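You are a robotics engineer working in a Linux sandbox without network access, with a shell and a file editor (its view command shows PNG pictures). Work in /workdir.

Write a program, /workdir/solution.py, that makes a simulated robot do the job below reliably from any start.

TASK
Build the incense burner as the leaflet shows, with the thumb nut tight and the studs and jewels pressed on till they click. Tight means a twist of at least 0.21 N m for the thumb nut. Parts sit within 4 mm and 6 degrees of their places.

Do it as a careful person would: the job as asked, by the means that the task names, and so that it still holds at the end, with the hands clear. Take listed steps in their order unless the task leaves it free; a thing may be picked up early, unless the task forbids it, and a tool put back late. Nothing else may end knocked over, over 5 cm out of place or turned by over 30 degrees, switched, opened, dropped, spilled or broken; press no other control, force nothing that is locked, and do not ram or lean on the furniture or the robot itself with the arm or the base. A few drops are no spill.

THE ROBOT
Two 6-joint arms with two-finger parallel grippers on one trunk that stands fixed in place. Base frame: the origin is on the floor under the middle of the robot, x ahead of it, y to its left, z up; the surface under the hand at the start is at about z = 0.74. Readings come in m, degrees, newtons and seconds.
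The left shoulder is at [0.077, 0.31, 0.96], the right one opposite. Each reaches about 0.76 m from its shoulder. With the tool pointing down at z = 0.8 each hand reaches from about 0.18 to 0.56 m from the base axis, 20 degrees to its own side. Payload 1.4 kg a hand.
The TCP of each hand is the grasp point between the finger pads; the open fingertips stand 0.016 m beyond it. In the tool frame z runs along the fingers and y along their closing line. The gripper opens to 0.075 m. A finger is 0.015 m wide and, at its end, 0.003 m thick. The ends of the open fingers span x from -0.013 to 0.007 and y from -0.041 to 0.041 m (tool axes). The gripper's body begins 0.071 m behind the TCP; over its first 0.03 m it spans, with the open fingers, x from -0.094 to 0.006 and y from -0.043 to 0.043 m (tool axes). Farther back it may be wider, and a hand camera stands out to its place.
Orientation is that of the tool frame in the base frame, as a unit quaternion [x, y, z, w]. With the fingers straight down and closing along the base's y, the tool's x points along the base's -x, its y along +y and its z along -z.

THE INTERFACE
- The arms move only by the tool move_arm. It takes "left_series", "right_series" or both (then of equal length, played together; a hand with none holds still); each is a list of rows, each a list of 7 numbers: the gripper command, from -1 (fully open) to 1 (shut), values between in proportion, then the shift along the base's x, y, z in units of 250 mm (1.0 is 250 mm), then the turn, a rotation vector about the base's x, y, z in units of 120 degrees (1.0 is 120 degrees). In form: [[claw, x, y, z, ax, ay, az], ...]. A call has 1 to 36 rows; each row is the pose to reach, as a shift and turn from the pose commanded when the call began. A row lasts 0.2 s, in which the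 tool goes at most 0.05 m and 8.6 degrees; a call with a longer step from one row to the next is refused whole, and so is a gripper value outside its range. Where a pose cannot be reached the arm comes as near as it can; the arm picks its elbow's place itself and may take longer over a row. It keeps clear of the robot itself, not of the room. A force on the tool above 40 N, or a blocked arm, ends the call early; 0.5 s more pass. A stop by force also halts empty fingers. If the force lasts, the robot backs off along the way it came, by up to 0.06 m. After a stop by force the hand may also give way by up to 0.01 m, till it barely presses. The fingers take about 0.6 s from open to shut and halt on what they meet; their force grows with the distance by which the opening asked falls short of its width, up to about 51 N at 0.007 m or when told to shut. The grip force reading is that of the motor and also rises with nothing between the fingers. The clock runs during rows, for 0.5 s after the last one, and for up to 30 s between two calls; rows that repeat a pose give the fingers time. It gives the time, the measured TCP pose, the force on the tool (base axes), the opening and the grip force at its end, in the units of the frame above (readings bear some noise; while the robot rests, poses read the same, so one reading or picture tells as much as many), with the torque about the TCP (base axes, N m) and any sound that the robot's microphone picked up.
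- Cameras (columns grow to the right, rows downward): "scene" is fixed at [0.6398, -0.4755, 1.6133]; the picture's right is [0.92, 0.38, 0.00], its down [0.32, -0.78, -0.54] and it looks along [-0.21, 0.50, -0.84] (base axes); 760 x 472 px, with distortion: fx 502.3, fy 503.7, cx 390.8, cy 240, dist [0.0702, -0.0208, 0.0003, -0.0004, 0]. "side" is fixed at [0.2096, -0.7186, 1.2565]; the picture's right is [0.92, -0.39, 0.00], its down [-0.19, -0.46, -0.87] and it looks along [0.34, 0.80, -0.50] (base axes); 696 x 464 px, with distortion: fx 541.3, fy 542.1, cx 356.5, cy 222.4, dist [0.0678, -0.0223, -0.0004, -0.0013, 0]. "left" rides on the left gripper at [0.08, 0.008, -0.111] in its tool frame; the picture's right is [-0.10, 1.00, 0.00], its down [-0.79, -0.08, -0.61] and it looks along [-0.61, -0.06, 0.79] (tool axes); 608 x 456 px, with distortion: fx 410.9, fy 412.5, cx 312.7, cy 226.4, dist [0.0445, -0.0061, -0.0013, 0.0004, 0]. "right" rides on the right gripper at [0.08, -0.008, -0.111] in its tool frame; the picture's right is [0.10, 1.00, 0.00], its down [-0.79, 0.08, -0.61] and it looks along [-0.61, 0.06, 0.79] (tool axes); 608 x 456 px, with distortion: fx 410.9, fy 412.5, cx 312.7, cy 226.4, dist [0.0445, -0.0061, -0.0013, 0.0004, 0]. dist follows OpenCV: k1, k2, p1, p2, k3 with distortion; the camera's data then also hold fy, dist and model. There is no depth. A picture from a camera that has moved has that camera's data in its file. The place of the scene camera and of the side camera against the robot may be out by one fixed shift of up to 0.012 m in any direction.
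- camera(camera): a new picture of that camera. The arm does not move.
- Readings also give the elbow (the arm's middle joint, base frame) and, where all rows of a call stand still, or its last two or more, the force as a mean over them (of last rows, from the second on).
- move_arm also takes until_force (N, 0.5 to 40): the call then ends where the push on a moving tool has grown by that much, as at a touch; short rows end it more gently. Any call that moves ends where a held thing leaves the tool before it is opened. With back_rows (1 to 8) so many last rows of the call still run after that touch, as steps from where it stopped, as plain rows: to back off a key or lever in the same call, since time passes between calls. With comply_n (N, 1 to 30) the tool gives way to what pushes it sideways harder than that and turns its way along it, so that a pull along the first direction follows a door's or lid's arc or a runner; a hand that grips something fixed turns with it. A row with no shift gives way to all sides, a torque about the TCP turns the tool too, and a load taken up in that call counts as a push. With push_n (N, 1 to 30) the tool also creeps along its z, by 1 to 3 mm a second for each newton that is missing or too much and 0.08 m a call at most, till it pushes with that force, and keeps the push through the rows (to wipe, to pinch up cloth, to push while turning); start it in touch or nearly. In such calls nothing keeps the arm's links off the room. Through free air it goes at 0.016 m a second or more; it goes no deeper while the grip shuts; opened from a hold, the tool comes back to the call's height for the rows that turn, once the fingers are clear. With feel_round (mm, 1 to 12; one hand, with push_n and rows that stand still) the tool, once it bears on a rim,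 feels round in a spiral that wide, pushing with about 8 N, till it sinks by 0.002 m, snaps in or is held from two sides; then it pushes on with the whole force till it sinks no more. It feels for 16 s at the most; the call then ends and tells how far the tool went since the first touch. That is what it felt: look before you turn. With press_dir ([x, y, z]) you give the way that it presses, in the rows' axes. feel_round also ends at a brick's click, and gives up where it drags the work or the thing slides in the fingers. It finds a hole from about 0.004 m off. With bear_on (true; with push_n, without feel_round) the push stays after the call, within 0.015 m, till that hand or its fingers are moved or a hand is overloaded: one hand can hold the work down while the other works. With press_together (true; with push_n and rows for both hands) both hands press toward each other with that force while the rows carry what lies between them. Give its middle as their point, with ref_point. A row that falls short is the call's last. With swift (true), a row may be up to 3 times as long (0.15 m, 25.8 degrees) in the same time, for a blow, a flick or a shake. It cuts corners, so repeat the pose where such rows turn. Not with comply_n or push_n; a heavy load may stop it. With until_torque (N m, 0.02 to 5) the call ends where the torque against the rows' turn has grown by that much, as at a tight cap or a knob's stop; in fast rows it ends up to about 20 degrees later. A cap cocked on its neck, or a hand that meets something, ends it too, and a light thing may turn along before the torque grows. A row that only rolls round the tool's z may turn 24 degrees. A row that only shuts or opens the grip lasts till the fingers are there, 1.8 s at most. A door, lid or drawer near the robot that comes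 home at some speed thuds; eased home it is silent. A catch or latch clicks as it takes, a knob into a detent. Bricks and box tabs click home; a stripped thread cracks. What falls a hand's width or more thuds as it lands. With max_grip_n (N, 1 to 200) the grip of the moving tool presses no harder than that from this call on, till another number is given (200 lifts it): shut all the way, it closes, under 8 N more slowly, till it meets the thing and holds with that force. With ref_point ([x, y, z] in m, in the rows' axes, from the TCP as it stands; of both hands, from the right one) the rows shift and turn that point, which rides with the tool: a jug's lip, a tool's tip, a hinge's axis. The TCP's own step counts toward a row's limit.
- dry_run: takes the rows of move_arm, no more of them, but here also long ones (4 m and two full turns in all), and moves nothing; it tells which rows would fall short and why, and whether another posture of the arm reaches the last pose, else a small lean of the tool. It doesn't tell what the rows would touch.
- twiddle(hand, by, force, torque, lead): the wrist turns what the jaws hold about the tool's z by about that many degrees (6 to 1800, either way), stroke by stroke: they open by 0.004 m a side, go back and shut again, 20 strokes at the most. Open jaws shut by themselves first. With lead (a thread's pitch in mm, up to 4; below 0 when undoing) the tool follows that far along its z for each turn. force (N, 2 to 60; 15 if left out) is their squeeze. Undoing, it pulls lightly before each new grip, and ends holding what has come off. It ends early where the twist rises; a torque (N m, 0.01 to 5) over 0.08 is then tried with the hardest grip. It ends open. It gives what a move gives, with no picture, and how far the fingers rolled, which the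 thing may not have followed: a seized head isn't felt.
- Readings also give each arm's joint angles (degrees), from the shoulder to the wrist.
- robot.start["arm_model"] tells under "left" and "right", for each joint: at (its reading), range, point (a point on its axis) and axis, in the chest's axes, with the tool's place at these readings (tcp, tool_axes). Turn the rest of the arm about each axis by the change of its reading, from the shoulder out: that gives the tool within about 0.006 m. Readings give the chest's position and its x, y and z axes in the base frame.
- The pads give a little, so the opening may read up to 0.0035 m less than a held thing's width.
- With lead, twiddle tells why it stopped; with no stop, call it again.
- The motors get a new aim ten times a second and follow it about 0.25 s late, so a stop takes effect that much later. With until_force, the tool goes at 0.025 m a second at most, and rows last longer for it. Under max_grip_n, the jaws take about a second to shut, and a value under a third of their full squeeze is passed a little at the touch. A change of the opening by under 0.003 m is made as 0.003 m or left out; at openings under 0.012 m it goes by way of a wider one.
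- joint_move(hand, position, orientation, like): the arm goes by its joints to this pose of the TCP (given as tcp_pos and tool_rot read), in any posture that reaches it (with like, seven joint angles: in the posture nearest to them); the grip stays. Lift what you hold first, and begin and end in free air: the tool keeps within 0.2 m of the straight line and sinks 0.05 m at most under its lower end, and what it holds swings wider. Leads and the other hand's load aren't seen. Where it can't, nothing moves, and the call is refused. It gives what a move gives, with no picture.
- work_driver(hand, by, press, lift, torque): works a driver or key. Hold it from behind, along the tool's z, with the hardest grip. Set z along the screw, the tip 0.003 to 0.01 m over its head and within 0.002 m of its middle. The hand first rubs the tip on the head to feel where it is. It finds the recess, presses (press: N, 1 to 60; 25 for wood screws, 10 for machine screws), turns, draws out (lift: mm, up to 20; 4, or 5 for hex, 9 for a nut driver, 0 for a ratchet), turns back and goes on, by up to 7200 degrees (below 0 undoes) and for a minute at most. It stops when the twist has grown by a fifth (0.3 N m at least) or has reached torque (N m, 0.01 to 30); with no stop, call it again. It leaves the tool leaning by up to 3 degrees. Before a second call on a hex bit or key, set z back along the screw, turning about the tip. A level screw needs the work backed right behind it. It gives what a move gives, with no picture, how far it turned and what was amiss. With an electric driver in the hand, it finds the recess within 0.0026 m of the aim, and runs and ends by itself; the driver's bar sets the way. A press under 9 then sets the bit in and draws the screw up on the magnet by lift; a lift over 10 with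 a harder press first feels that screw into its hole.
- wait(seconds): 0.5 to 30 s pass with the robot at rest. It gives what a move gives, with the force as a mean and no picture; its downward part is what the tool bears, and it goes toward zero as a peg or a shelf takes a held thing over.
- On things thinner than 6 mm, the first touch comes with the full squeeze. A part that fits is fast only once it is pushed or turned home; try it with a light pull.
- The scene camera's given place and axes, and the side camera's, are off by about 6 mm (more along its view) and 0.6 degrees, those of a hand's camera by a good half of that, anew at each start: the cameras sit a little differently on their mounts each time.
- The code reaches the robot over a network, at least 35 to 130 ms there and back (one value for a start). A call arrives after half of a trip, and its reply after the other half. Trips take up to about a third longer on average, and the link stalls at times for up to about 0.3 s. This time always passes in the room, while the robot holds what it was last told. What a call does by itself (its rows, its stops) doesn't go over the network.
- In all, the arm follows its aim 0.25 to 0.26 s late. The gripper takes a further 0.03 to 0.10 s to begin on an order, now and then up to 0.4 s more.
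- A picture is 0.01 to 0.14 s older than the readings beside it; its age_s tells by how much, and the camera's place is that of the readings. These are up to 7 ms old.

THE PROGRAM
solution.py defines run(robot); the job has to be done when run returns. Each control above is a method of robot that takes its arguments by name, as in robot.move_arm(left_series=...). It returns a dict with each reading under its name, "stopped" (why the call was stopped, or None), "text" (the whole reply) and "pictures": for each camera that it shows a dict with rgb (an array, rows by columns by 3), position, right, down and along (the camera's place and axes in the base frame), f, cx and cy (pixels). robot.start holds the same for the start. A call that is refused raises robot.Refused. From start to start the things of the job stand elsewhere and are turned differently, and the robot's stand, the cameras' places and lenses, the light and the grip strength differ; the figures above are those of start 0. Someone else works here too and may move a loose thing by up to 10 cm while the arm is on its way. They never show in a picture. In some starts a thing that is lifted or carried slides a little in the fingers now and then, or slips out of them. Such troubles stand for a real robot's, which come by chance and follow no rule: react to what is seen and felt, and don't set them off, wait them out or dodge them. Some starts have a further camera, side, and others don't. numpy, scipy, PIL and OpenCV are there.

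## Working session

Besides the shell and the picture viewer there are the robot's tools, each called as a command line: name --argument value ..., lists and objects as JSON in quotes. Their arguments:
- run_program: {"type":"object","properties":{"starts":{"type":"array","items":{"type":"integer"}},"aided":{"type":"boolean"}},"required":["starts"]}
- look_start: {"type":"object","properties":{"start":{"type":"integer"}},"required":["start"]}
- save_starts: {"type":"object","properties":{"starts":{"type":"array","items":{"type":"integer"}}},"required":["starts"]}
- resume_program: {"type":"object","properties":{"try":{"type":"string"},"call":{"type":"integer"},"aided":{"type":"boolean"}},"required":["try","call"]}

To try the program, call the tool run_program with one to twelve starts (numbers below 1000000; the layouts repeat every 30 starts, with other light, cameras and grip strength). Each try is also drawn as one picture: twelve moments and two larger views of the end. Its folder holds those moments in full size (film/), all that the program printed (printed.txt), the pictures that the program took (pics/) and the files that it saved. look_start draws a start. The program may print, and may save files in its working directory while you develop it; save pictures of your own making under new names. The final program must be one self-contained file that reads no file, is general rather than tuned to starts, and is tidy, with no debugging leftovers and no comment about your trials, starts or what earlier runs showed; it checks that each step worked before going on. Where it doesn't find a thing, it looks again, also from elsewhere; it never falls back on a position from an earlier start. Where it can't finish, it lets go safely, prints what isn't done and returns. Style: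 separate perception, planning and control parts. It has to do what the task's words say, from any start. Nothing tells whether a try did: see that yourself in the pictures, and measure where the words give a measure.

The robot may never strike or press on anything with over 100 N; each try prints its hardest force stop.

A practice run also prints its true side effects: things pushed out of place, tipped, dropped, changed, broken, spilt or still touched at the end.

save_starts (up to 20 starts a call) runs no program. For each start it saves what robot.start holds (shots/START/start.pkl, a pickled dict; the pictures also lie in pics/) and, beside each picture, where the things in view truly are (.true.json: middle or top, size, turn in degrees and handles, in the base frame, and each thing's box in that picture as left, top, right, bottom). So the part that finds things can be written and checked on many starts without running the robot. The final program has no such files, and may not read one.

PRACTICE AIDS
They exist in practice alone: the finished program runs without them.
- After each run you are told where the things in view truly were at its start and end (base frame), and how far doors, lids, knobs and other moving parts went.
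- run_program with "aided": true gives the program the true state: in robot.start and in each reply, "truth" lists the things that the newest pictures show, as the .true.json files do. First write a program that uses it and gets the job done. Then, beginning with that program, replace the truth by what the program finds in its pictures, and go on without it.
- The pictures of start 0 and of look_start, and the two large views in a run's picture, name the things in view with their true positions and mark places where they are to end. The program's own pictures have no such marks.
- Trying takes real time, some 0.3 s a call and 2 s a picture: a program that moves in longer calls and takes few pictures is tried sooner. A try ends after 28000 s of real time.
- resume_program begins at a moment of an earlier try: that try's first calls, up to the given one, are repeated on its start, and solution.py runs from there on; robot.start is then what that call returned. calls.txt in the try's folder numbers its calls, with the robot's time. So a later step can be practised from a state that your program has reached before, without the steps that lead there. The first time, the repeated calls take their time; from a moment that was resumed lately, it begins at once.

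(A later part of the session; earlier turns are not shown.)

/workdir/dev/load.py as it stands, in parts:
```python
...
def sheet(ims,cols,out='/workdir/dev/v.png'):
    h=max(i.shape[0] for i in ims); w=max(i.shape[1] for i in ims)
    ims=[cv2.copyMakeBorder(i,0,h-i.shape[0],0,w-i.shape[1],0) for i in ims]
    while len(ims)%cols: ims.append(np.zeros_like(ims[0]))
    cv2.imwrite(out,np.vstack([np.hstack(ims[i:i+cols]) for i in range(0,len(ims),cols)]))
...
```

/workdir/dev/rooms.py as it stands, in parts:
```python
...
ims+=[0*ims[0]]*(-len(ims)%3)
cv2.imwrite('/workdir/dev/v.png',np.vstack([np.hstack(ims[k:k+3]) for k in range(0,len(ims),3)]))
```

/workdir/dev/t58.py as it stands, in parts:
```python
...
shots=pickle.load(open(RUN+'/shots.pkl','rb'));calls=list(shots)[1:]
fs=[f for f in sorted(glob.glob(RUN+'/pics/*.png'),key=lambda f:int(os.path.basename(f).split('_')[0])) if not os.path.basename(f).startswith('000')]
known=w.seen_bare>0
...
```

run_program --starts '[277,279,280,281,282,283,284,285,286,289,290,291]'

```text
start 277: the program ran to its end; ended at 1772 s after 1143 calls; force stops 0; side effects: none; picture: runs/058_start277/film.png
truly, at the start (base frame, m): burner foot middle [0.5, 0.018, 0.822], turned -90.0 degrees; brass band middle [0.441, 0.268, 0.745], turned -133.0 degrees; turned bead middle [0.53, 0.139, 0.756], turned 32.0 degrees; brass band middle [0.421, 0.15, 0.745], turned 145.0 degrees; flared neck middle [0.473, 0.369, 0.752], turned 53.0 degrees; square capital middle [0.555, 0.253, 0.753], turned -62.0 degrees; thick washer middle [0.668, -0.02, 0.743], turned -11.0 degrees; burner body middle [0.589, -0.153, 0.79], turned 39.0 degrees; brass liner middle [0.485, -0.413, 0.758], turned 26.0 degrees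; iron grate middle [0.298, -0.175, 0.75], turned 103.0 degrees; pierced lid middle [0.475, -0.158, 0.766], turned -166.0 degrees; thumb nut middle [0.351, 0.127, 0.747], turned -65.0 degrees; brass corner stud middle [0.612, -0.338, 0.749], turned 106.0 degrees; red jewel middle [0.329, 0.245, 0.746], turned 113.0 degrees; brass corner stud middle [0.459, -0.244, 0.749], turned 149.0 degrees; red jewel middle [0.391, 0.064, 0.746], turned -79.0 degrees
truly, at the end (base frame, m): burner foot middle [0.36, -0.013, 0.822], turned -1.0 degrees; turned bead middle [0.361, -0.014, 0.81], turned 23.0 degrees; brass band middle [0.361, -0.013, 0.789], turned -51.0 degrees; square capital middle [0.36, -0.013, 0.872], turned -91.0 degrees; thick washer middle [0.361, -0.013, 0.888], turned 7.0 degrees; burner body middle [0.361, -0.013, 0.919], turned 90.0 degrees; brass liner middle [0.361, -0.013, 0.944], turned 90.0 degrees; iron grate middle [0.361, -0.013, 0.94], turned 88.0 degrees; pierced lid middle [0.36, -0.013, 0.981], turned -180.0 degrees; thumb nut middle [0.36, -0.013, 0.899], turned 94.0 degrees; brass corner stud middle [0.302, -0.07, 0.761], turned 144.0 degrees; red jewel middle [0.323, -0.012, 0.776], turned -171.0 degrees; brass corner stud middle [0.303, 0.046, 0.761], turned 104.0 degrees; red jewel middle [0.361, 0.025, 0.776], turned -74.0 degrees; brass corner stud middle [0.419, 0.045, 0.761], turned 146.0 degrees; red jewel middle [0.36, -0.05, 0.776], turned 178.0 degrees
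The incense burner is built.

start 279: the program ran to its end; ended at 1359 s after 699 calls; force stops 0; side effects: bu stud2 on the floor; picture: runs/058_start279/film.png
truly, at the start (base frame, m): burner foot middle [0.532, 0.075, 0.822], turned 72.0 degrees; brass band middle [0.328, 0.464, 0.745], turned -146.0 degrees; turned bead middle [0.425, 0.387, 0.756], turned -173.0 degrees; brass band middle [0.584, 0.482, 0.745], turned 14.0 degrees; flared neck middle [0.656, 0.347, 0.752], turned 65.0 degrees; square capital middle [0.582, 0.231, 0.753], turned -105.0 degrees; thick washer middle [0.439, 0.231, 0.743], turned 123.0 degrees; burner body middle [0.643, -0.101, 0.79], turned -105.0 degrees; brass liner middle [0.605, -0.319, 0.758], turned -39.0 degrees; iron grate middle [0.479, -0.246, 0.75], turned 95.0 degrees; pierced lid middle [0.487, -0.345, 0.766], turned -153.0 degrees; thumb nut middle [0.524, 0.341, 0.747], turned 148.0 degrees; brass corner stud middle [0.488, -0.039, 0.749], turned 180.0 degrees; red jewel middle [0.429, 0.321, 0.746], turned 170.0 degrees; brass corner stud middle [0.398, 0.066, 0.749], turned -49.0 degrees; red jewel middle [0.295, 0.222, 0.746], turned -143.0 degrees
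truly, at the end (base frame, m): burner foot middle [0.367, 0.038, 0.822], turned 91.0 degrees; brass band middle [0.328, 0.464, 0.745], turned -146.0 degrees; turned bead middle [0.425, 0.387, 0.756], turned -173.0 degrees; brass band middle [0.584, 0.482, 0.745], turned 14.0 degrees; flared neck middle [0.656, 0.347, 0.752], turned 65.0 degrees; square capital middle [0.582, 0.231, 0.753], turned -105.0 degrees; thick washer middle [0.439, 0.231, 0.743], turned 123.0 degrees; burner body middle [0.643, -0.101, 0.79], turned -105.0 degrees; brass liner middle [0.605, -0.319, 0.758], turned -39.0 degrees; iron grate middle [0.479, -0.246, 0.75], turned 95.0 degrees; pierced lid middle [0.487, -0.345, 0.766], turned -153.0 degrees; thumb nut middle [0.524, 0.341, 0.747], turned 148.0 degrees; brass corner stud middle [0.31, -0.021, 0.762], turned -170.0 degrees; red jewel middle [0.429, 0.321, 0.746], turned 170.0 degrees; brass corner stud middle [0.426, -0.02, 0.762], turned 119.0 degrees; red jewel middle [0.295, 0.222, 0.746], turned -143.0 degrees
The incense burner is not finished from this step of the leaflet on: could not fit 1 more stud: no further stud is to be seen.

start 280: the program ran to its end; ended at 1687 s after 1209 calls; force stops 0; side effects: none; picture: runs/058_start280/film.png
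truly, at the start (base frame, m): burner foot middle [0.5, -0.082, 0.822], turned -90.0 degrees; brass band middle [0.34, -0.023, 0.745], turned 128.0 degrees; turned bead middle [0.554, 0.081, 0.756], turned -21.0 degrees; brass band middle [0.633, -0.125, 0.745], turned 76.0 degrees; flared neck middle [0.566, 0.341, 0.752], turned -92.0 degrees; square capital middle [0.681, 0.286, 0.753], turned -156.0 degrees; thick washer middle [0.681, 0.077, 0.743], turned -121.0 degrees; burner body middle [0.622, -0.218, 0.79], turned 12.0 degrees; brass liner middle [0.764, -0.397, 0.758], turned -96.0 degrees; iron grate middle [0.581, -0.501, 0.75], turned -115.0 degrees; pierced lid middle [0.485, -0.285, 0.766], turned 152.0 degrees; thumb nut middle [0.461, 0.079, 0.747], turned -160.0 degrees; brass corner stud middle [0.275, -0.325, 0.749], turned -153.0 degrees; red jewel middle [0.34, -0.128, 0.746], turned -131.0 degrees; brass corner stud middle [0.341, -0.203, 0.749], turned 68.0 degrees; red jewel middle [0.621, 0.018, 0.746], turned -170.0 degrees
truly, at the end (base frame, m): burner foot middle [0.366, 0.033, 0.822], turned -89.0 degrees; brass band middle [0.366, 0.033, 0.789], turned -96.0 degrees; turned bead middle [0.366, 0.033, 0.81], turned -24.0 degrees; square capital middle [0.365, 0.033, 0.872], turned 91.0 degrees; thick washer middle [0.366, 0.032, 0.888], turned -163.0 degrees; burner body middle [0.367, 0.032, 0.919], turned 91.0 degrees; brass liner middle [0.366, 0.032, 0.944], turned -89.0 degrees; iron grate middle [0.365, 0.032, 0.94], turned -54.0 degrees; pierced lid middle [0.365, 0.032, 0.981], turned -179.0 degrees; thumb nut middle [0.366, 0.033, 0.899], turned 79.0 degrees; brass corner stud middle [0.424, -0.025, 0.762], turned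 -51.0 degrees; red jewel middle [0.328, 0.032, 0.776], turned 133.0 degrees; brass corner stud middle [0.308, -0.026, 0.761], turned -95.0 degrees; red jewel middle [0.403, 0.033, 0.776], turned 84.0 degrees; brass corner stud middle [0.423, 0.091, 0.761], turned -5.0 degrees; red jewel middle [0.366, -0.005, 0.776], turned 15.0 degrees
The incense burner is built.

start 281: the program ran to its end; ended at 1717 s after 1194 calls; force stops 0; side effects: none; picture: runs/058_start281/film.png
truly, at the start (base frame, m): burner foot middle [0.472, -0.036, 0.822], turned -105.0 degrees; brass band middle [0.387, 0.103, 0.745], turned -106.0 degrees; turned bead middle [0.479, 0.182, 0.756], turned 87.0 degrees; brass band middle [0.607, 0.335, 0.745], turned 76.0 degrees; flared neck middle [0.476, 0.273, 0.752], turned 175.0 degrees; square capital middle [0.57, 0.222, 0.753], turned -3.0 degrees; thick washer middle [0.654, 0.261, 0.743], turned 160.0 degrees; burner body middle [0.629, -0.229, 0.79], turned -20.0 degrees; brass liner middle [0.63, -0.366, 0.758], turned 165.0 degrees; iron grate middle [0.609, -0.108, 0.75], turned -10.0 degrees; pierced lid middle [0.518, -0.235, 0.766], turned 85.0 degrees; thumb nut middle [0.399, 0.268, 0.747], turned -38.0 degrees; brass corner stud middle [0.466, 0.118, 0.749], turned -138.0 degrees; red jewel middle [0.64, 0.034, 0.746], turned 115.0 degrees; brass corner stud middle [0.5, 0.088, 0.749], turned 106.0 degrees; red jewel middle [0.349, -0.327, 0.746], turned -2.0 degrees
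truly, at the end (base frame, m): burner foot middle [0.39, 0.035, 0.822], turned 179.0 degrees; brass band middle [0.389, 0.035, 0.789], turned -30.0 degrees; turned bead middle [0.389, 0.035, 0.81], turned -170.0 degrees; square capital middle [0.39, 0.035, 0.872], turned -1.0 degrees; burner body middle [0.391, 0.034, 0.919], turned -1.0 degrees; brass liner middle [0.39, 0.034, 0.944], turned 179.0 degrees; iron grate middle [0.388, 0.034, 0.94], turned 4.0 degrees; pierced lid middle [0.389, 0.034, 0.981], turned 89.0 degrees; brass corner stud middle [0.333, 0.094, 0.761], turned 124.0 degrees; red jewel middle [0.39, -0.003, 0.776], turned 52.0 degrees; brass corner stud middle [0.449, 0.092, 0.762], turned 107.0 degrees; red jewel middle [0.428, 0.034, 0.776], turned -12.0 degrees; brass corner stud middle [0.447, -0.024, 0.761], turned -89.0 degrees; brass corner stud middle [0.331, -0.022, 0.761], turned 122.0 degrees; red jewel middle [0.353, 0.035, 0.776], turned -40.0 degrees; stud block middle [0.395, -0.232, 0.746], turned -90.0 degrees
The incense burner is built.

start 282: the program ran to its end; ended at 1616 s after 1083 calls; force stops 1, the hardest at 40 N; side effects: none; picture: runs/058_start282/film.png
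truly, at the start (base frame, m): burner foot middle [0.5, 0.018, 0.822], turned -90.0 degrees; brass band middle [0.473, -0.176, 0.745], turned 30.0 degrees; turned bead middle [0.401, 0.245, 0.756], turned -101.0 degrees; brass band middle [0.322, -0.067, 0.745], turned 89.0 degrees; flared neck middle [0.713, 0.318, 0.752], turned 110.0 degrees; square capital middle [0.625, 0.158, 0.753], turned -101.0 degrees; thick washer middle [0.326, 0.041, 0.743], turned 178.0 degrees; burner body middle [0.605, -0.146, 0.79], turned -102.0 degrees; brass liner middle [0.595, -0.265, 0.758], turned 97.0 degrees; iron grate middle [0.574, -0.42, 0.75], turned 134.0 degrees; pierced lid middle [0.629, 0.011, 0.766], turned -159.0 degrees; thumb nut middle [0.506, 0.188, 0.747], turned -10.0 degrees; brass corner stud middle [0.482, 0.123, 0.749], turned -6.0 degrees; red jewel middle [0.533, 0.331, 0.746], turned -166.0 degrees; brass corner stud middle [0.358, -0.003, 0.749], turned 50.0 degrees; red jewel middle [0.402, -0.054, 0.746], turned 120.0 degrees
truly, at the end (base frame, m): burner foot middle [0.378, 0.058, 0.822], turned 179.0 degrees; brass band middle [0.378, 0.059, 0.831], turned 104.0 degrees; turned bead middle [0.378, 0.059, 0.81], turned 140.0 degrees; brass band middle [0.379, 0.059, 0.789], turned -107.0 degrees; flared neck middle [0.378, 0.058, 0.847], turned 63.0 degrees; square capital middle [0.378, 0.058, 0.872], turned -90.0 degrees; thick washer middle [0.379, 0.058, 0.888], turned 177.0 degrees; burner body middle [0.378, 0.059, 0.919], turned -90.0 degrees; brass liner middle [0.378, 0.059, 0.944], turned -180.0 degrees; iron grate middle [0.377, 0.058, 0.94], turned -150.0 degrees; pierced lid middle [0.377, 0.059, 0.981], turned -180.0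 degrees; thumb nut middle [0.378, 0.058, 0.899], turned -30.0 degrees; brass corner stud middle [0.437, 0.115, 0.761], turned -52.0 degrees; red jewel middle [0.416, 0.057, 0.776], turned 88.0 degrees; brass corner stud middle [0.436, -0.001, 0.761], turned 130.0 degrees; red jewel middle [0.378, 0.02, 0.776], turned 38.0 degrees
The incense burner is built.

start 283: the program ran to its end; ended at 1648 s after 1103 calls; force stops 0; side effects: none; picture: runs/058_start283/film.png
truly, at the start (base frame, m): burner foot middle [0.5, 0.018, 0.822], turned -90.0 degrees; brass band middle [0.56, 0.15, 0.745], turned -133.0 degrees; turned bead middle [0.381, 0.25, 0.756], turned 134.0 degrees; brass band middle [0.608, 0.387, 0.745], turned -63.0 degrees; flared neck middle [0.596, 0.27, 0.752], turned -157.0 degrees; square capital middle [0.451, 0.432, 0.753], turned 85.0 degrees; thick washer middle [0.353, 0.145, 0.743], turned -39.0 degrees; burner body middle [0.623, -0.167, 0.79], turned -83.0 degrees; brass liner middle [0.588, -0.313, 0.758], turned 100.0 degrees; iron grate middle [0.319, -0.226, 0.75], turned 117.0 degrees; pierced lid middle [0.438, -0.362, 0.766], turned -85.0 degrees; thumb nut middle [0.375, 0.328, 0.747], turned 5.0 degrees; brass corner stud middle [0.614, 0.084, 0.749], turned 110.0 degrees; red jewel middle [0.605, 0.013, 0.746], turned 29.0 degrees; brass corner stud middle [0.499, -0.27, 0.749], turned -25.0 degrees; red jewel middle [0.658, -0.059, 0.746], turned -76.0 degrees
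truly, at the end (base frame, m): burner foot middle [0.369, -0.014, 0.822], turned 179.0 degrees; brass band middle [0.369, -0.014, 0.789], turned -162.0 degrees; turned bead middle [0.37, -0.013, 0.81], turned -4.0 degrees; brass band middle [0.369, -0.015, 0.831], turned -92.0 degrees; flared neck middle [0.369, -0.014, 0.847], turned 158.0 degrees; square capital middle [0.369, -0.014, 0.872], turned 89.0 degrees; thick washer middle [0.368, -0.014, 0.888], turned -66.0 degrees; burner body middle [0.368, -0.012, 0.919], turned -90.0 degrees; brass liner middle [0.367, -0.013, 0.944], turned 180.0 degrees; iron grate middle [0.367, -0.014, 0.94], turned 117.0 degrees; pierced lid middle [0.368, -0.014, 0.981], turned -1.0 degrees; thumb nut middle [0.369, -0.014, 0.899], turned -42.0 degrees; brass corner stud middle [0.428, 0.043, 0.762], turned -13.0 degrees; red jewel middle [0.368, -0.051, 0.776], turned -52.0 degrees; brass corner stud middle [0.426, -0.073, 0.762], turned 89.0 degrees; red jewel middle [0.37, 0.024, 0.776], turned -55.0 degrees
The incense burner is built.

start 284: the program ran to its end; ended at 1687 s after 1132 calls; force stops 0; side effects: none; picture: runs/058_start284/film.png
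truly, at the start (base frame, m): burner foot middle [0.5, 0.068, 0.822], turned -90.0 degrees; brass band middle [0.549, 0.289, 0.745], turned -155.0 degrees; turned bead middle [0.319, 0.404, 0.756], turned 169.0 degrees; brass band middle [0.417, 0.266, 0.745], turned 1.0 degrees; flared neck middle [0.359, 0.162, 0.752], turned 53.0 degrees; square capital middle [0.499, 0.47, 0.753], turned 12.0 degrees; thick washer middle [0.489, 0.205, 0.743], turned -5.0 degrees; burner body middle [0.608, -0.087, 0.79], turned -84.0 degrees; brass liner middle [0.503, -0.324, 0.758], turned 79.0 degrees; iron grate middle [0.636, -0.22, 0.75], turned -148.0 degrees; pierced lid middle [0.488, -0.092, 0.766], turned -95.0 degrees; thumb nut middle [0.518, 0.378, 0.747], turned 53.0 degrees; brass corner stud middle [0.469, -0.209, 0.749], turned -178.0 degrees; red jewel middle [0.388, -0.015, 0.746], turned -27.0 degrees; brass corner stud middle [0.653, 0.092, 0.749], turned 51.0 degrees; red jewel middle [0.606, 0.073, 0.746], turned -5.0 degrees
truly, at the end (base frame, m): burner foot middle [0.368, 0.064, 0.822], turned 179.0 degrees; turned bead middle [0.369, 0.065, 0.81], turned 4.0 degrees; brass band middle [0.369, 0.064, 0.789], turned -150.0 degrees; square capital middle [0.369, 0.064, 0.872], turned -1.0 degrees; thick washer middle [0.369, 0.064, 0.888], turned -34.0 degrees; burner body middle [0.367, 0.064, 0.919], turned -91.0 degrees; brass liner middle [0.367, 0.064, 0.944], turned -180.0 degrees; iron grate middle [0.367, 0.064, 0.94], turned -88.0 degrees; pierced lid middle [0.366, 0.063, 0.981], turned -90.0 degrees; thumb nut middle [0.368, 0.064, 0.899], turned -5.0 degrees; brass corner stud middle [0.428, 0.121, 0.762], turned -162.0 degrees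; red jewel middle [0.331, 0.065, 0.776], turned -113.0 degrees; brass corner stud middle [0.309, 0.007, 0.762], turned 26.0 degrees; red jewel middle [0.369, 0.102, 0.776], turned 84.0 degrees; brass corner stud middle [0.312, 0.123, 0.761], turned 53.0 degrees; red jewel middle [0.406, 0.063, 0.776], turned -62.0 degrees
The incense burner is built.

start 285: the program ran to its end; ended at 1681 s after 1185 calls; force stops 0; side effects: none; picture: runs/058_start285/film.png
truly, at the start (base frame, m): burner foot middle [0.5, -0.032, 0.822], turned -90.0 degrees; brass band middle [0.371, -0.012, 0.745], turned 37.0 degrees; turned bead middle [0.629, 0.247, 0.756], turned -35.0 degrees; brass band middle [0.355, 0.068, 0.745], turned 93.0 degrees; flared neck middle [0.316, 0.274, 0.752], turned 95.0 degrees; square capital middle [0.562, 0.11, 0.753], turned -106.0 degrees; thick washer middle [0.509, 0.2, 0.743], turned -104.0 degrees; burner body middle [0.642, -0.252, 0.79], turned 4.0 degrees; brass liner middle [0.485, -0.428, 0.758], turned -170.0 degrees; iron grate middle [0.523, -0.278, 0.75], turned 27.0 degrees; pierced lid middle [0.306, -0.125, 0.766], turned 84.0 degrees; thumb nut middle [0.569, 0.365, 0.747], turned 124.0 degrees; brass corner stud middle [0.4, 0.134, 0.749], turned -54.0 degrees; red jewel middle [0.643, 0.074, 0.746], turned -31.0 degrees; brass corner stud middle [0.296, -0.185, 0.749], turned 52.0 degrees; red jewel middle [0.5, -0.131, 0.746], turned 60.0 degrees
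truly, at the end (base frame, m): burner foot middle [0.371, 0.042, 0.822], turned -90.0 degrees; brass band middle [0.371, 0.041, 0.831], turned 54.0 degrees; turned bead middle [0.37, 0.042, 0.81], turned -66.0 degrees; brass band middle [0.371, 0.043, 0.789], turned 47.0 degrees; flared neck middle [0.371, 0.042, 0.847], turned 66.0 degrees; square capital middle [0.371, 0.042, 0.872], turned -89.0 degrees; thick washer middle [0.37, 0.042, 0.888], turned -131.0 degrees; burner body middle [0.372, 0.041, 0.919], turned 1.0 degrees; brass liner middle [0.371, 0.042, 0.944], turned -89.0 degrees; iron grate middle [0.371, 0.04, 0.94], turned 72.0 degrees; pierced lid middle [0.372, 0.043, 0.981], turned 92.0 degrees; thumb nut middle [0.371, 0.042, 0.899], turned -25.0 degrees; brass corner stud middle [0.313, -0.016, 0.761], turned -130.0 degrees; red jewel middle [0.37, 0.079, 0.776], turned -12.0 degrees; brass corner stud middle [0.429, -0.016, 0.761], turned 124.0 degrees; red jewel middle [0.408, 0.042, 0.776], turned 14.0 degrees
The incense burner is built.

start 286: the program ran to its end; ended at 1563 s after 1029 calls; force stops 0; side effects: none; picture: runs/058_start286/film.png
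truly, at the start (base frame, m): burner foot middle [0.5, 0.018, 0.822], turned -90.0 degrees; brass band middle [0.542, 0.468, 0.745], turned -167.0 degrees; turned bead middle [0.372, 0.202, 0.756], turned 17.0 degrees; brass band middle [0.34, 0.386, 0.745], turned 153.0 degrees; flared neck middle [0.632, 0.404, 0.752], turned 2.0 degrees; square capital middle [0.616, 0.199, 0.753], turned -121.0 degrees; thick washer middle [0.366, 0.269, 0.743], turned -127.0 degrees; burner body middle [0.599, -0.129, 0.79], turned 117.0 degrees; brass liner middle [0.65, -0.308, 0.758], turned -173.0 degrees; iron grate middle [0.488, -0.229, 0.75], turned 19.0 degrees; pierced lid middle [0.635, -0.007, 0.766], turned 47.0 degrees; thumb nut middle [0.504, 0.292, 0.747], turned 99.0 degrees; brass corner stud middle [0.425, -0.312, 0.749], turned 38.0 degrees; red jewel middle [0.342, 0.13, 0.746], turned 178.0 degrees; brass corner stud middle [0.383, 0.01, 0.749], turned -175.0 degrees; red jewel middle [0.489, 0.194, 0.746], turned -40.0 degrees
truly, at the end (base frame, m): burner foot middle [0.359, 0.02, 0.822], turned -179.0 degrees; brass band middle [0.36, 0.021, 0.789], turned 4.0 degrees; square capital middle [0.359, 0.02, 0.872], turned -179.0 degrees; thick washer middle [0.359, 0.02, 0.888], turned -166.0 degrees; burner body middle [0.36, 0.021, 0.919], turned -178.0 degrees; brass liner middle [0.359, 0.02, 0.944], turned -178.0 degrees; iron grate middle [0.36, 0.02, 0.94], turned 65.0 degrees; pierced lid middle [0.359, 0.021, 0.981], turned 93.0 degrees; thumb nut middle [0.359, 0.02, 0.899], turned -46.0 degrees; brass corner stud middle [0.302, -0.039, 0.762], turned 4.0 degrees; brass corner stud middle [0.301, 0.077, 0.763], turned 93.0 degrees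; red jewel middle [0.397, 0.02, 0.776], turned -141.0 degrees; brass corner stud middle [0.418, -0.037, 0.761], turned -19.0 degrees; red jewel middle [0.36, -0.018, 0.776], turned 119.0 degrees; brass corner stud middle [0.417, 0.079, 0.761], turned 70.0 degrees; stud block middle [0.395, -0.182, 0.746], turned -90.0 degrees
The incense burner is built.

start 289: the program ran to its end; ended at 1629 s after 1125 calls; force stops 0; side effects: none; picture: runs/058_start289/film.png
truly, at the start (base frame, m): burner foot middle [0.5, 0.018, 0.822], turned -90.0 degrees; brass band middle [0.617, -0.016, 0.745], turned 31.0 degrees; turned bead middle [0.305, 0.138, 0.756], turned 136.0 degrees; brass band middle [0.436, 0.429, 0.745], turned 40.0 degrees; flared neck middle [0.651, 0.306, 0.752], turned -16.0 degrees; square capital middle [0.615, 0.162, 0.753], turned -38.0 degrees; thick washer middle [0.448, 0.186, 0.743], turned 136.0 degrees; burner body middle [0.617, -0.146, 0.79], turned -98.0 degrees; brass liner middle [0.631, -0.292, 0.758], turned -12.0 degrees; iron grate middle [0.43, -0.311, 0.75], turned -93.0 degrees; pierced lid middle [0.479, -0.22, 0.766], turned 21.0 degrees; thumb nut middle [0.412, 0.28, 0.747], turned -60.0 degrees; brass corner stud middle [0.443, -0.111, 0.749], turned 153.0 degrees; red jewel middle [0.481, 0.238, 0.746], turned -116.0 degrees; brass corner stud middle [0.33, -0.302, 0.749], turned 154.0 degrees; red jewel middle [0.342, 0.224, 0.746], turned -88.0 degrees
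truly, at the end (base frame, m): burner foot middle [0.352, -0.015, 0.822], turned 180.0 degrees; brass band middle [0.352, -0.014, 0.831], turned 62.0 degrees; turned bead middle [0.354, -0.015, 0.81], turned -4.0 degrees; brass band middle [0.353, -0.016, 0.789], turned -80.0 degrees; square capital middle [0.353, -0.015, 0.872], turned -90.0 degrees; thick washer middle [0.353, -0.015, 0.888], turned 91.0 degrees; burner body middle [0.354, -0.016, 0.919], turned -90.0 degrees; brass liner middle [0.354, -0.016, 0.944], turned 0.0 degrees; iron grate middle [0.353, -0.016, 0.94], turned -63.0 degrees; pierced lid middle [0.353, -0.016, 0.981], turned 90.0 degrees; thumb nut middle [0.352, -0.015, 0.899], turned 39.0 degrees; brass corner stud middle [0.411, 0.043, 0.762], turned -72.0 degrees; red jewel middle [0.39, -0.015, 0.776], turned 128.0 degrees; brass corner stud middle [0.294, -0.072, 0.761], turned -53.0 degrees; red jewel middle [0.315, -0.015, 0.776], turned 145.0 degrees; brass corner stud middle [0.295, 0.044, 0.761], turned 32.0 degrees
The incense burner is built.

start 290: the program ran to its end; ended at 2743 s after 1612 calls; force stops 0; side effects: none; picture: runs/058_start290/film.png
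truly, at the start (base frame, m): burner foot middle [0.5, -0.082, 0.822], turned -90.0 degrees; brass band middle [0.525, -0.2, 0.745], turned -93.0 degrees; turned bead middle [0.388, 0.299, 0.756], turned 147.0 degrees; brass band middle [0.37, -0.053, 0.745], turned -6.0 degrees; flared neck middle [0.333, 0.031, 0.752], turned 30.0 degrees; square capital middle [0.551, 0.11, 0.753], turned 33.0 degrees; thick washer middle [0.321, 0.21, 0.743], turned -105.0 degrees; burner body middle [0.637, -0.268, 0.79], turned -87.0 degrees; brass liner middle [0.699, -0.396, 0.758], turned -152.0 degrees; iron grate middle [0.368, -0.443, 0.75], turned 80.0 degrees; pierced lid middle [0.474, -0.296, 0.766], turned -142.0 degrees; thumb nut middle [0.604, -0.13, 0.747], turned -82.0 degrees; brass corner stud middle [0.33, -0.299, 0.749], turned 125.0 degrees; red jewel middle [0.291, 0.096, 0.746], turned 69.0 degrees; brass corner stud middle [0.305, -0.104, 0.749], turned 112.0 degrees; red jewel middle [0.52, 0.283, 0.746], turned 152.0 degrees
truly, at the end (base frame, m): burner foot middle [0.359, -0.04, 0.822], turned -1.0 degrees; brass band middle [0.359, -0.039, 0.831], turned -129.0 degrees; turned bead middle [0.359, -0.041, 0.81], turned -168.0 degrees; brass band middle [0.36, -0.039, 0.789], turned 157.0 degrees; flared neck middle [0.36, -0.039, 0.848], turned 45.0 degrees; square capital middle [0.359, -0.04, 0.872], turned 0.0 degrees; thick washer middle [0.359, -0.04, 0.888], turned -130.0 degrees; burner body middle [0.359, -0.04, 0.919], turned -1.0 degrees; brass liner middle [0.359, -0.04, 0.944], turned 179.0 degrees; iron grate middle [0.36, -0.04, 0.94], turned 124.0 degrees; pierced lid middle [0.359, -0.04, 0.981], turned -91.0 degrees; thumb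 nut middle [0.359, -0.04, 0.899], turned -137.0 degrees; brass corner stud middle [0.3, -0.097, 0.762], turned 79.0 degrees; red jewel middle [0.397, -0.041, 0.776], turned 102.0 degrees; brass corner stud middle [0.302, 0.019, 0.762], turned -111.0 degrees; red jewel middle [0.322, -0.039, 0.776], turned -148.0 degrees
The incense burner is built.

start 291: the program ran to its end; ended at 1557 s after 1068 calls; force stops 0; side effects: none; picture: runs/058_start291/film.png
truly, at the start (base frame, m): burner foot middle [0.495, -0.08, 0.822], turned 78.0 degrees; brass band middle [0.312, 0.266, 0.745], turned -164.0 degrees; turned bead middle [0.457, 0.364, 0.756], turned -170.0 degrees; brass band middle [0.439, 0.166, 0.745], turned -40.0 degrees; flared neck middle [0.4, 0.25, 0.752], turned 95.0 degrees; square capital middle [0.543, 0.074, 0.753], turned -99.0 degrees; thick washer middle [0.635, 0.259, 0.743], turned 169.0 degrees; burner body middle [0.538, -0.261, 0.79], turned -107.0 degrees; brass liner middle [0.608, -0.422, 0.758], turned -37.0 degrees; iron grate middle [0.48, -0.44, 0.75], turned 66.0 degrees; pierced lid middle [0.303, -0.1, 0.766], turned -151.0 degrees; thumb nut middle [0.492, 0.247, 0.747], turned 172.0 degrees; brass corner stud middle [0.32, 0.04, 0.749], turned 36.0 degrees; red jewel middle [0.335, -0.007, 0.746], turned -84.0 degrees; brass corner stud middle [0.229, -0.11, 0.749], turned -89.0 degrees; red jewel middle [0.187, -0.217, 0.746], turned -83.0 degrees
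truly, at the end (base frame, m): burner foot middle [0.371, 0.037, 0.822], turned 90.0 degrees; turned bead middle [0.373, 0.037, 0.81], turned 71.0 degrees; square capital middle [0.371, 0.037, 0.872], turned -90.0 degrees; thick washer middle [0.371, 0.037, 0.888], turned 121.0 degrees; burner body middle [0.371, 0.036, 0.919], turned -90.0 degrees; brass liner middle [0.371, 0.036, 0.944], turned 90.0 degrees; iron grate middle [0.371, 0.037, 0.94], turned 141.0 degrees; pierced lid middle [0.372, 0.037, 0.981], turned -90.0 degrees; thumb nut middle [0.371, 0.037, 0.899], turned 62.0 degrees; brass corner stud middle [0.43, 0.095, 0.762], turned 79.0 degrees; brass corner stud middle [0.314, 0.095, 0.761], turned -27.0 degrees; brass corner stud middle [0.429, -0.021, 0.762], turned 106.0 degrees; red jewel middle [0.409, 0.037, 0.776], turned 163.0 degrees; brass corner stud middle [0.313, -0.021, 0.762], turned 16.0 degrees; red jewel middle [0.371, 0.0, 0.776], turned 168.0 degrees; stud block middle [0.295, -0.282, 0.746], turned -90.0 degrees
The incense burner is built.
```

```bash
cd /workdir; for d in runs/058_start*; do echo $d snaps $(grep -c "snap" $d/calls.txt) thud $(grep -c "thud" $d/calls.txt) left $(grep -c "left the tool" $d/calls.txt) crack $(grep -c "crack" $d/calls.txt) torque $(grep -c "torque" $d/calls.txt); done; sed -n '100,103p' runs/058_start279/calls.txt | cut -c1-250; grep "thud\|left the tool\|snap" runs/058_start279/calls.txt | cut -c1-250; grep torque runs/058_start286/calls.txt | tail -3 | cut -c1-300
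```

```text
runs/058_start277 snaps 0 thud 0 left 0 crack 0 torque 0
runs/058_start279 snaps 0 thud 0 left 0 crack 0 torque 0
runs/058_start280 snaps 0 thud 0 left 0 crack 0 torque 0
runs/058_start281 snaps 0 thud 0 left 0 crack 0 torque 0
runs/058_start282 snaps 0 thud 0 left 0 crack 0 torque 0
runs/058_start283 snaps 0 thud 0 left 0 crack 0 torque 0
runs/058_start284 snaps 0 thud 0 left 0 crack 0 torque 0
runs/058_start285 snaps 0 thud 0 left 0 crack 0 torque 0
runs/058_start286 snaps 0 thud 0 left 0 crack 0 torque 0
runs/058_start289 snaps 0 thud 0 left 0 crack 0 torque 0
runs/058_start290 snaps 0 thud 0 left 0 crack 0 torque 0
runs/058_start291 snaps 0 thud 0 left 0 crack 0 torque 0
100 166.6 s move_arm
101 167.8 s move_arm
102 168.9 s move_arm
103 170.1 s move_arm
```

View /workdir/runs/058_start286/film.png

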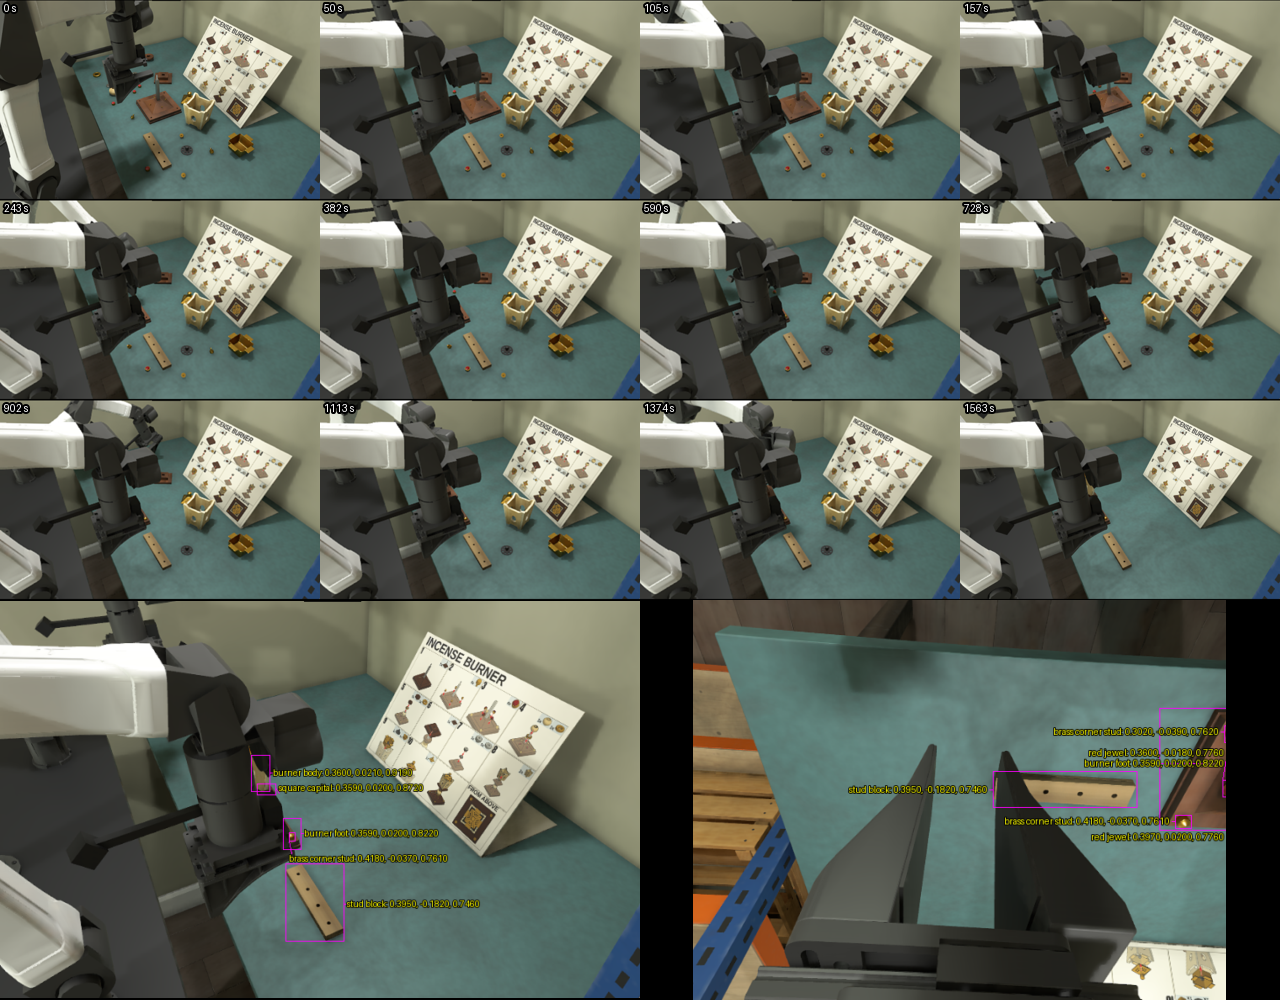

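```bash
cd /workdir; cat > dev/sheet.py <<'E'
# sheet.py run from to step : contact sheet of the pictures of a run
import sys,glob,os,cv2,numpy as np
d=glob.glob('/workdir/runs/'+sys.argv[1].replace('s','_start'))[0];a,b,st=map(int,sys.argv[2:5]);W=int(os.environ.get('W',160))
calls=[int(l.split()[0]) for l in open(d+'/calls.txt') if 'camera' in l]
fs=[f for f in sorted(glob.glob(d+'/pics/*.png'),key=lambda f:int(os.path.basename(f).split('_')[0])) if not os.path.basename(f).startswith('000')][-len(calls):]
ims=[]
for n,f in [(n,f) for n,f in zip(calls,fs) if a<=n<=b and ('left' in f or 'right' in f)][::st]:
    im=cv2.resize((255*(cv2.imread(f)[::-1,::-1]/255.)**.75).astype(np.uint8),(W,W*3//4),interpolation=cv2.INTER_AREA)
    cv2.putText(im,f'{n}{"L" if "left" in f else "R"}',(2,12),0,.42,(0,255,255),1);ims.append(im)
c=1440//W;ims+=[0*ims[0]]*(-len(ims)%c)
cv2.imwrite('/workdir/dev/v.png',np.vstack([np.hstack(ims[k:k+c]) for k in range(0,len(ims),c)]));print(len(ims))
E
python dev/sheet.py 058s279 38 420 3
```

```text
45
```

View /workdir/dev/v.png

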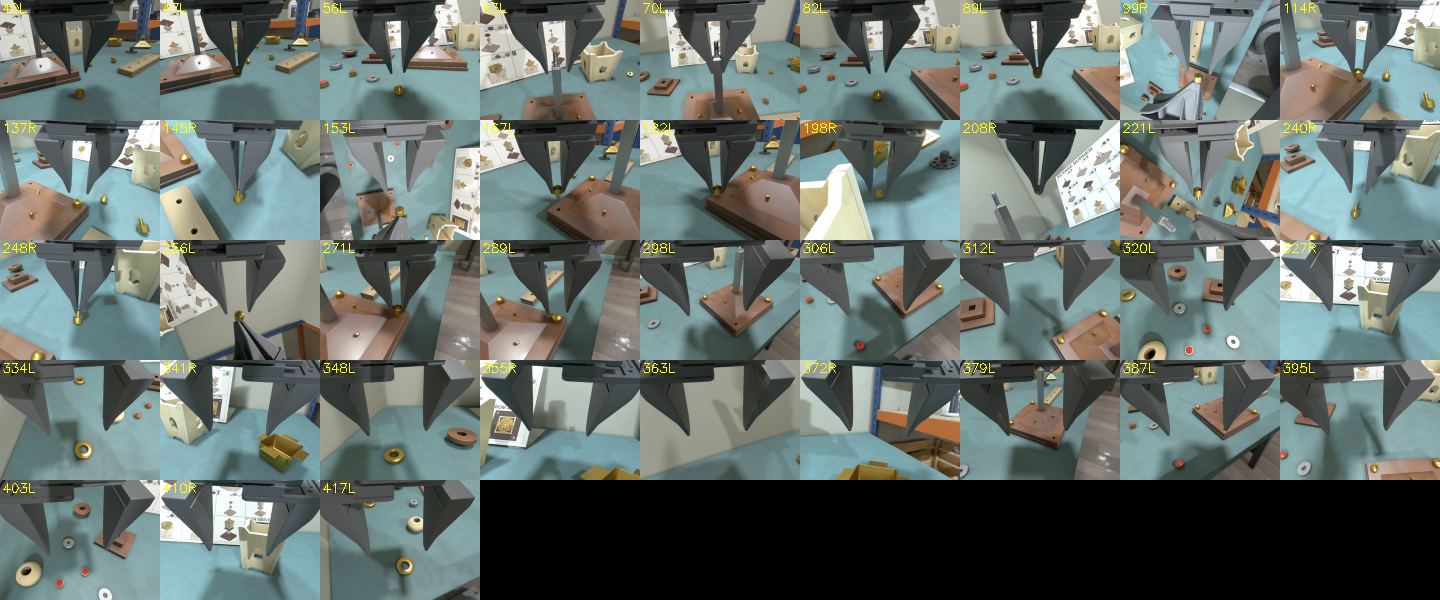

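```bash
cd /workdir; W=360 python dev/sheet.py 058s279 200 239 1; sed -n '219,240p' runs/058_start279/calls.txt | tr '\n' ';'
```

```text
8
219 334.2 s move_arm;220 335.8 s move_arm;221 335.8 s camera;222 339.2 s move_arm;223 343.7 s move_arm;224 346.7 s move_arm;225 346.7 s camera;226 348.1 s move_arm;227 349.1 s move_arm;228 350.1 s move_arm;229 351.6 s move_arm;230 353.6 s move_arm;231 353.6 s camera;232 355.7 s move_arm;233 357.1 s move_arm;234 358.3 s move_arm;235 359.4 s move_arm;236 360.6 s move_arm;237 365.9 s move_arm;238 367.1 s move_arm;239 370.7 s move_arm;240 370.7 s camera;
```

View /workdir/dev/v.png

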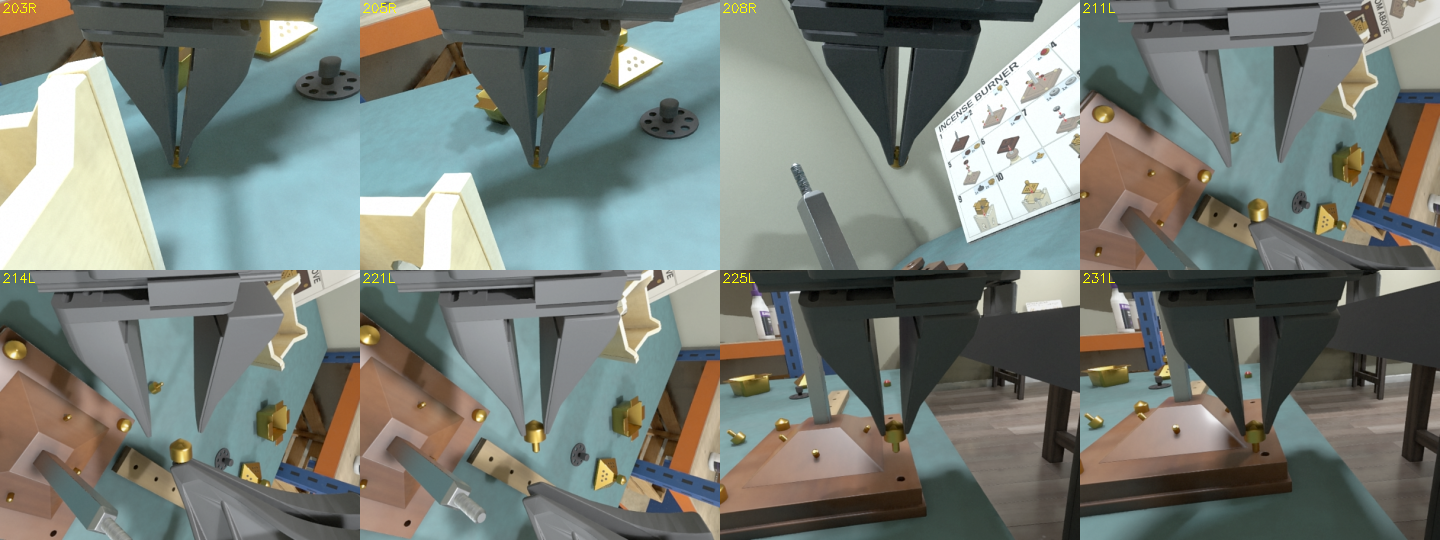

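```bash
cd /workdir; cat > dev/zoom.py <<'E'
import sys,glob,os,cv2,numpy as np
ims=[]
for arg in sys.argv[1:]:
    r,ns=arg.split(':');d=glob.glob('/workdir/runs/'+r.replace('s','_start'))[0]
    calls=[int(l.split()[0]) for l in open(d+'/calls.txt') if 'camera' in l]
    fs=[f for f in sorted(glob.glob(d+'/pics/*.png'),key=lambda f:int(os.path.basename(f).split('_')[0])) if not os.path.basename(f).startswith('000')][-len(calls):]
    for n in map(int,ns.split(',')):
        k=min(range(len(calls)),key=lambda i:abs(calls[i]-n))
        im=(255*(cv2.imread(fs[k])[::-1,::-1]/255.)**.6).astype(np.uint8)[235:325,255:335]
        im=cv2.resize(im,None,fx=3,fy=3,interpolation=cv2.INTER_CUBIC);cv2.putText(im,str(calls[k]),(2,14),0,.5,(0,255,255),1);ims.append(im)
cv2.imwrite('/workdir/dev/v.png',np.hstack(ims))
E
python dev/zoom.py 058s279:163,167,221,225,231,271; sed -n 1,200p src/m_fitting.py
```

```text
# =============================================================================
# Control: fitting a part on its seat
# =============================================================================


class Fitting:
    """Sets a held part on its seat: aims by eye, feels for the way in, and lowers it."""

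    ATTEMPTS = 7
    TRIES_PER_GRIP = 1
    AIM = 0.6 * MM
    rest_height = 0.0

    def __init__(self, skills, side, seat, setting):
        self.skills, self.side, self.seat, self.setting = skills, side, seat, setting
        self.world, self.arms = skills.world, skills.arms
        self.load = skills.loads[side]
        self.thing = self.load.thing

    def tool_at(self, height, beside=(0, 0)):
        return self.seat.pose @ shift(*beside, height) @ self.setting.spin @ self.load.grasp.tool

    @property
    def height(self):
        return self.seat.error(self.thing)[2]

    def look(self):
        return self.world.track(self.skills.confirm_foot(self.side), self.thing)

    def hover(self, above_gate, tolerance, beside=(0, 0)):
        self.arms.settle(self.side, self.tool_at(self.seat.gate + above_gate, beside), self.seat.away, tolerance, 1.8 * MM)

    def sink(self, depth):
        self.arms.glide(self.side, moved(self.arms.aim[self.side], -self.seat.away * depth), 4)
        self.world.touched(self.side)

    def touch_down(self):
        self.sink(9 * MM)

    def bear_down(self):
        self.sink(9 * MM)

    def lift_off(self):
        self.sink(-18 * MM)

    def rub(self, width, rows=24):
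        """Swings the aim across the seat's axis, ever wider and in ever new directions."""
        aim, first = self.arms.aim[self.side], self.skills.planner.random.uniform(0, 360)
        swings = [(self.seat.pose @ turn_z(first + 17 * row))[:3, 0] * width * (0.4 + 0.6 * row / rows)
                  * math.sin(row * math.pi / 2) for row in range(1, rows + 1)]
        self.arms.send(self.side, [moved(aim, swing) for swing in swings])

    def bears_on_gate(self):
        """Books that the part rests beside its way in, which tells how deep it lies in the fingers."""
        self.world.doubt_hold(self.thing)
        self.world.rests_at(self.thing, self.seat.base, self.seat.local @ shift(z=self.seat.gate))

    def is_in(self):
        return self.height < self.seat.gate - min(5 * MM, 0.3 * self.seat.gate)

    def enter(self):
        """Tries where the way in is seen, and then round about that place."""
        for attempt in range(self.ATTEMPTS):
            self.hover(5 * MM, 2.5 * MM)
            self.look()
            self.hover(3 * MM, self.AIM, turn_z(144 * attempt)[:2, 0] * 1.3 * MM * (attempt > 1))
            self.touch_down()
            if not self.is_in():
                self.rub((4 + attempt % 3) * MM)
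            self.bear_down()
            self.look()
            if self.is_in():
                return
            self.bears_on_gate()
            self.lift_off()
        raise Setback(f'the {self.thing.name} does not find its way in')

    def drive_home(self):
        if self.height > 12 * MM:
            self.arms.nudge(self.side, self.tool_at(6 * MM))
            self.world.touched(self.side)
            self.look()
        for attempt in range(4):
            if self.height > 0.8 * MM:
                self.arms.nudge(self.side, self.tool_at(-3 * MM))
                self.world.touched(self.side)
                self.look()
            if self.height < (2.5 + attempt) * MM:
                return
            self.rub(4 * MM, 12)
        raise Setback(f'the {self.thing.name} does not go down')

    def book_rest(self):
        """Takes the part to have dropped square onto its seat from where it was let go."""
        seat, thing = self.seat, self.thing
        error = seat.error(thing)
        x, y = np.clip(error[:2], -seat.play, seat.play)
        rest = thing.shape.alike(seat.local @ shift(x, y, self.rest_height) @ turn_z(math.degrees(error[5])), thing.local)
        across = min(0.7 * seat.play / MM, 2.2)
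        sigmas = spread([across, across, 0.4 + 0.25 * self.rest_height / MM], [0.4, 0.4, 2.5])
        self.world.belief.reset(thing, seat.base, rest, np.diag(sigmas ** 2))

    def run(self):
        self.skills.park(OTHER[self.side])
        self.skills.come_to(self.side, self.setting.tool, self.setting.lift, self.load.grasp.opened(8 * MM))
        self.look()
        self.load.tries += 1
        self.enter()
        self.drive_home()
        self.skills.let_go(self.side, self.seat.base)
        self.book_rest()
        self.world.touched(self.side)
        self.skills.back_off(self.side)
        self.skills.inspect(self.side, self.thing)


class Placing(Fitting):
    """For parts that lie loose in their seats: centres them by eye just over it, and lets go without pressing."""

    def enter(self):
        self.hover(5 * MM, 2 * MM)
        self.look()

    def drive_home(self):
        for _ in range(3):
            self.arms.settle(self.side, self.tool_at(2 * MM), UP, self.AIM, 1.2 * MM)
            self.look()
            if self.height < 4 * MM and norm(self.seat.error(self.thing)[:2]) < 1.2 * MM:
                self.skills.open_up(self.side)
                return
        self.world.touched(self.side)
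        raise Setback(f'the {self.thing.name} does not get to the middle of its seat')


class FineFitting(Fitting):
    """For small parts, which are brought down with a measured push."""

    LEAST_DEPTH = 1.7 * MM

    @property
    def aside(self):
        return norm(self.seat.error(self.thing)[:2])

    def bear(self, force, rise=0.0):
        self.arms.bear(self.side, self.seat.push(force), moved(self.arms.aim[self.side], self.seat.away * rise))
        self.world.touched(self.side)

    def touch_down(self):
        self.sink(8 * MM)
        self.bear(3, 4 * MM)

    def bear_down(self):
        self.bear(7, -2 * MM)

    def lift_off(self):
        self.bear(0)
        self.sink(-9 * MM)

    def is_in(self):
        return -3 * MM < self.height < self.seat.gate - self.LEAST_DEPTH and self.aside < 5.5 * MM

    def bears_on_gate(self):
        if self.aside < 8.5 * MM and abs(self.height - self.seat.gate) < 5 * MM:
            super().bears_on_gate()

    def feel_depth(self):
        """Touches down beside the way in, to learn how deep the part lies in the fingers."""
        self.hover(3 * MM, 1.2 * MM, (0, -5.5 * MM))
        self.touch_down()
        self.look()
        if abs(self.height - self.seat.gate) > 5 * MM:
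            raise Setback(f'the {self.thing.name} has shifted in the fingers')
        self.bears_on_gate()
        self.lift_off()


class PressFitting(FineFitting):
    """Presses a part on till it clicks."""

    def is_in(self):
        return self.thing in self.world.clicked or super().is_in()

    def drive_home(self):
        """A part that has not clicked, or has slipped out of the fingers, may still stand part way on."""
        entered = self.height
        self.skills.press(self.side, self.thing, self.seat)
        if self.thing in self.world.clicked:
            return
        if self.skills.has_slipped(self.side):
            self.rest_height = max(0.0, entered)
        elif self.look() and self.is_in() and self.aside < 2.5 * MM:
            self.rest_height = max(0.0, self.height)
        else:
            raise Setback(f'the {self.thing.name} has missed its seat')


class JewelFitting(PressFitting):
    """A jewel's bore drops well over its peg; one that is only a little lower hangs on the peg's edge."""

    LEAST_DEPTH = 3.1 * MM
```

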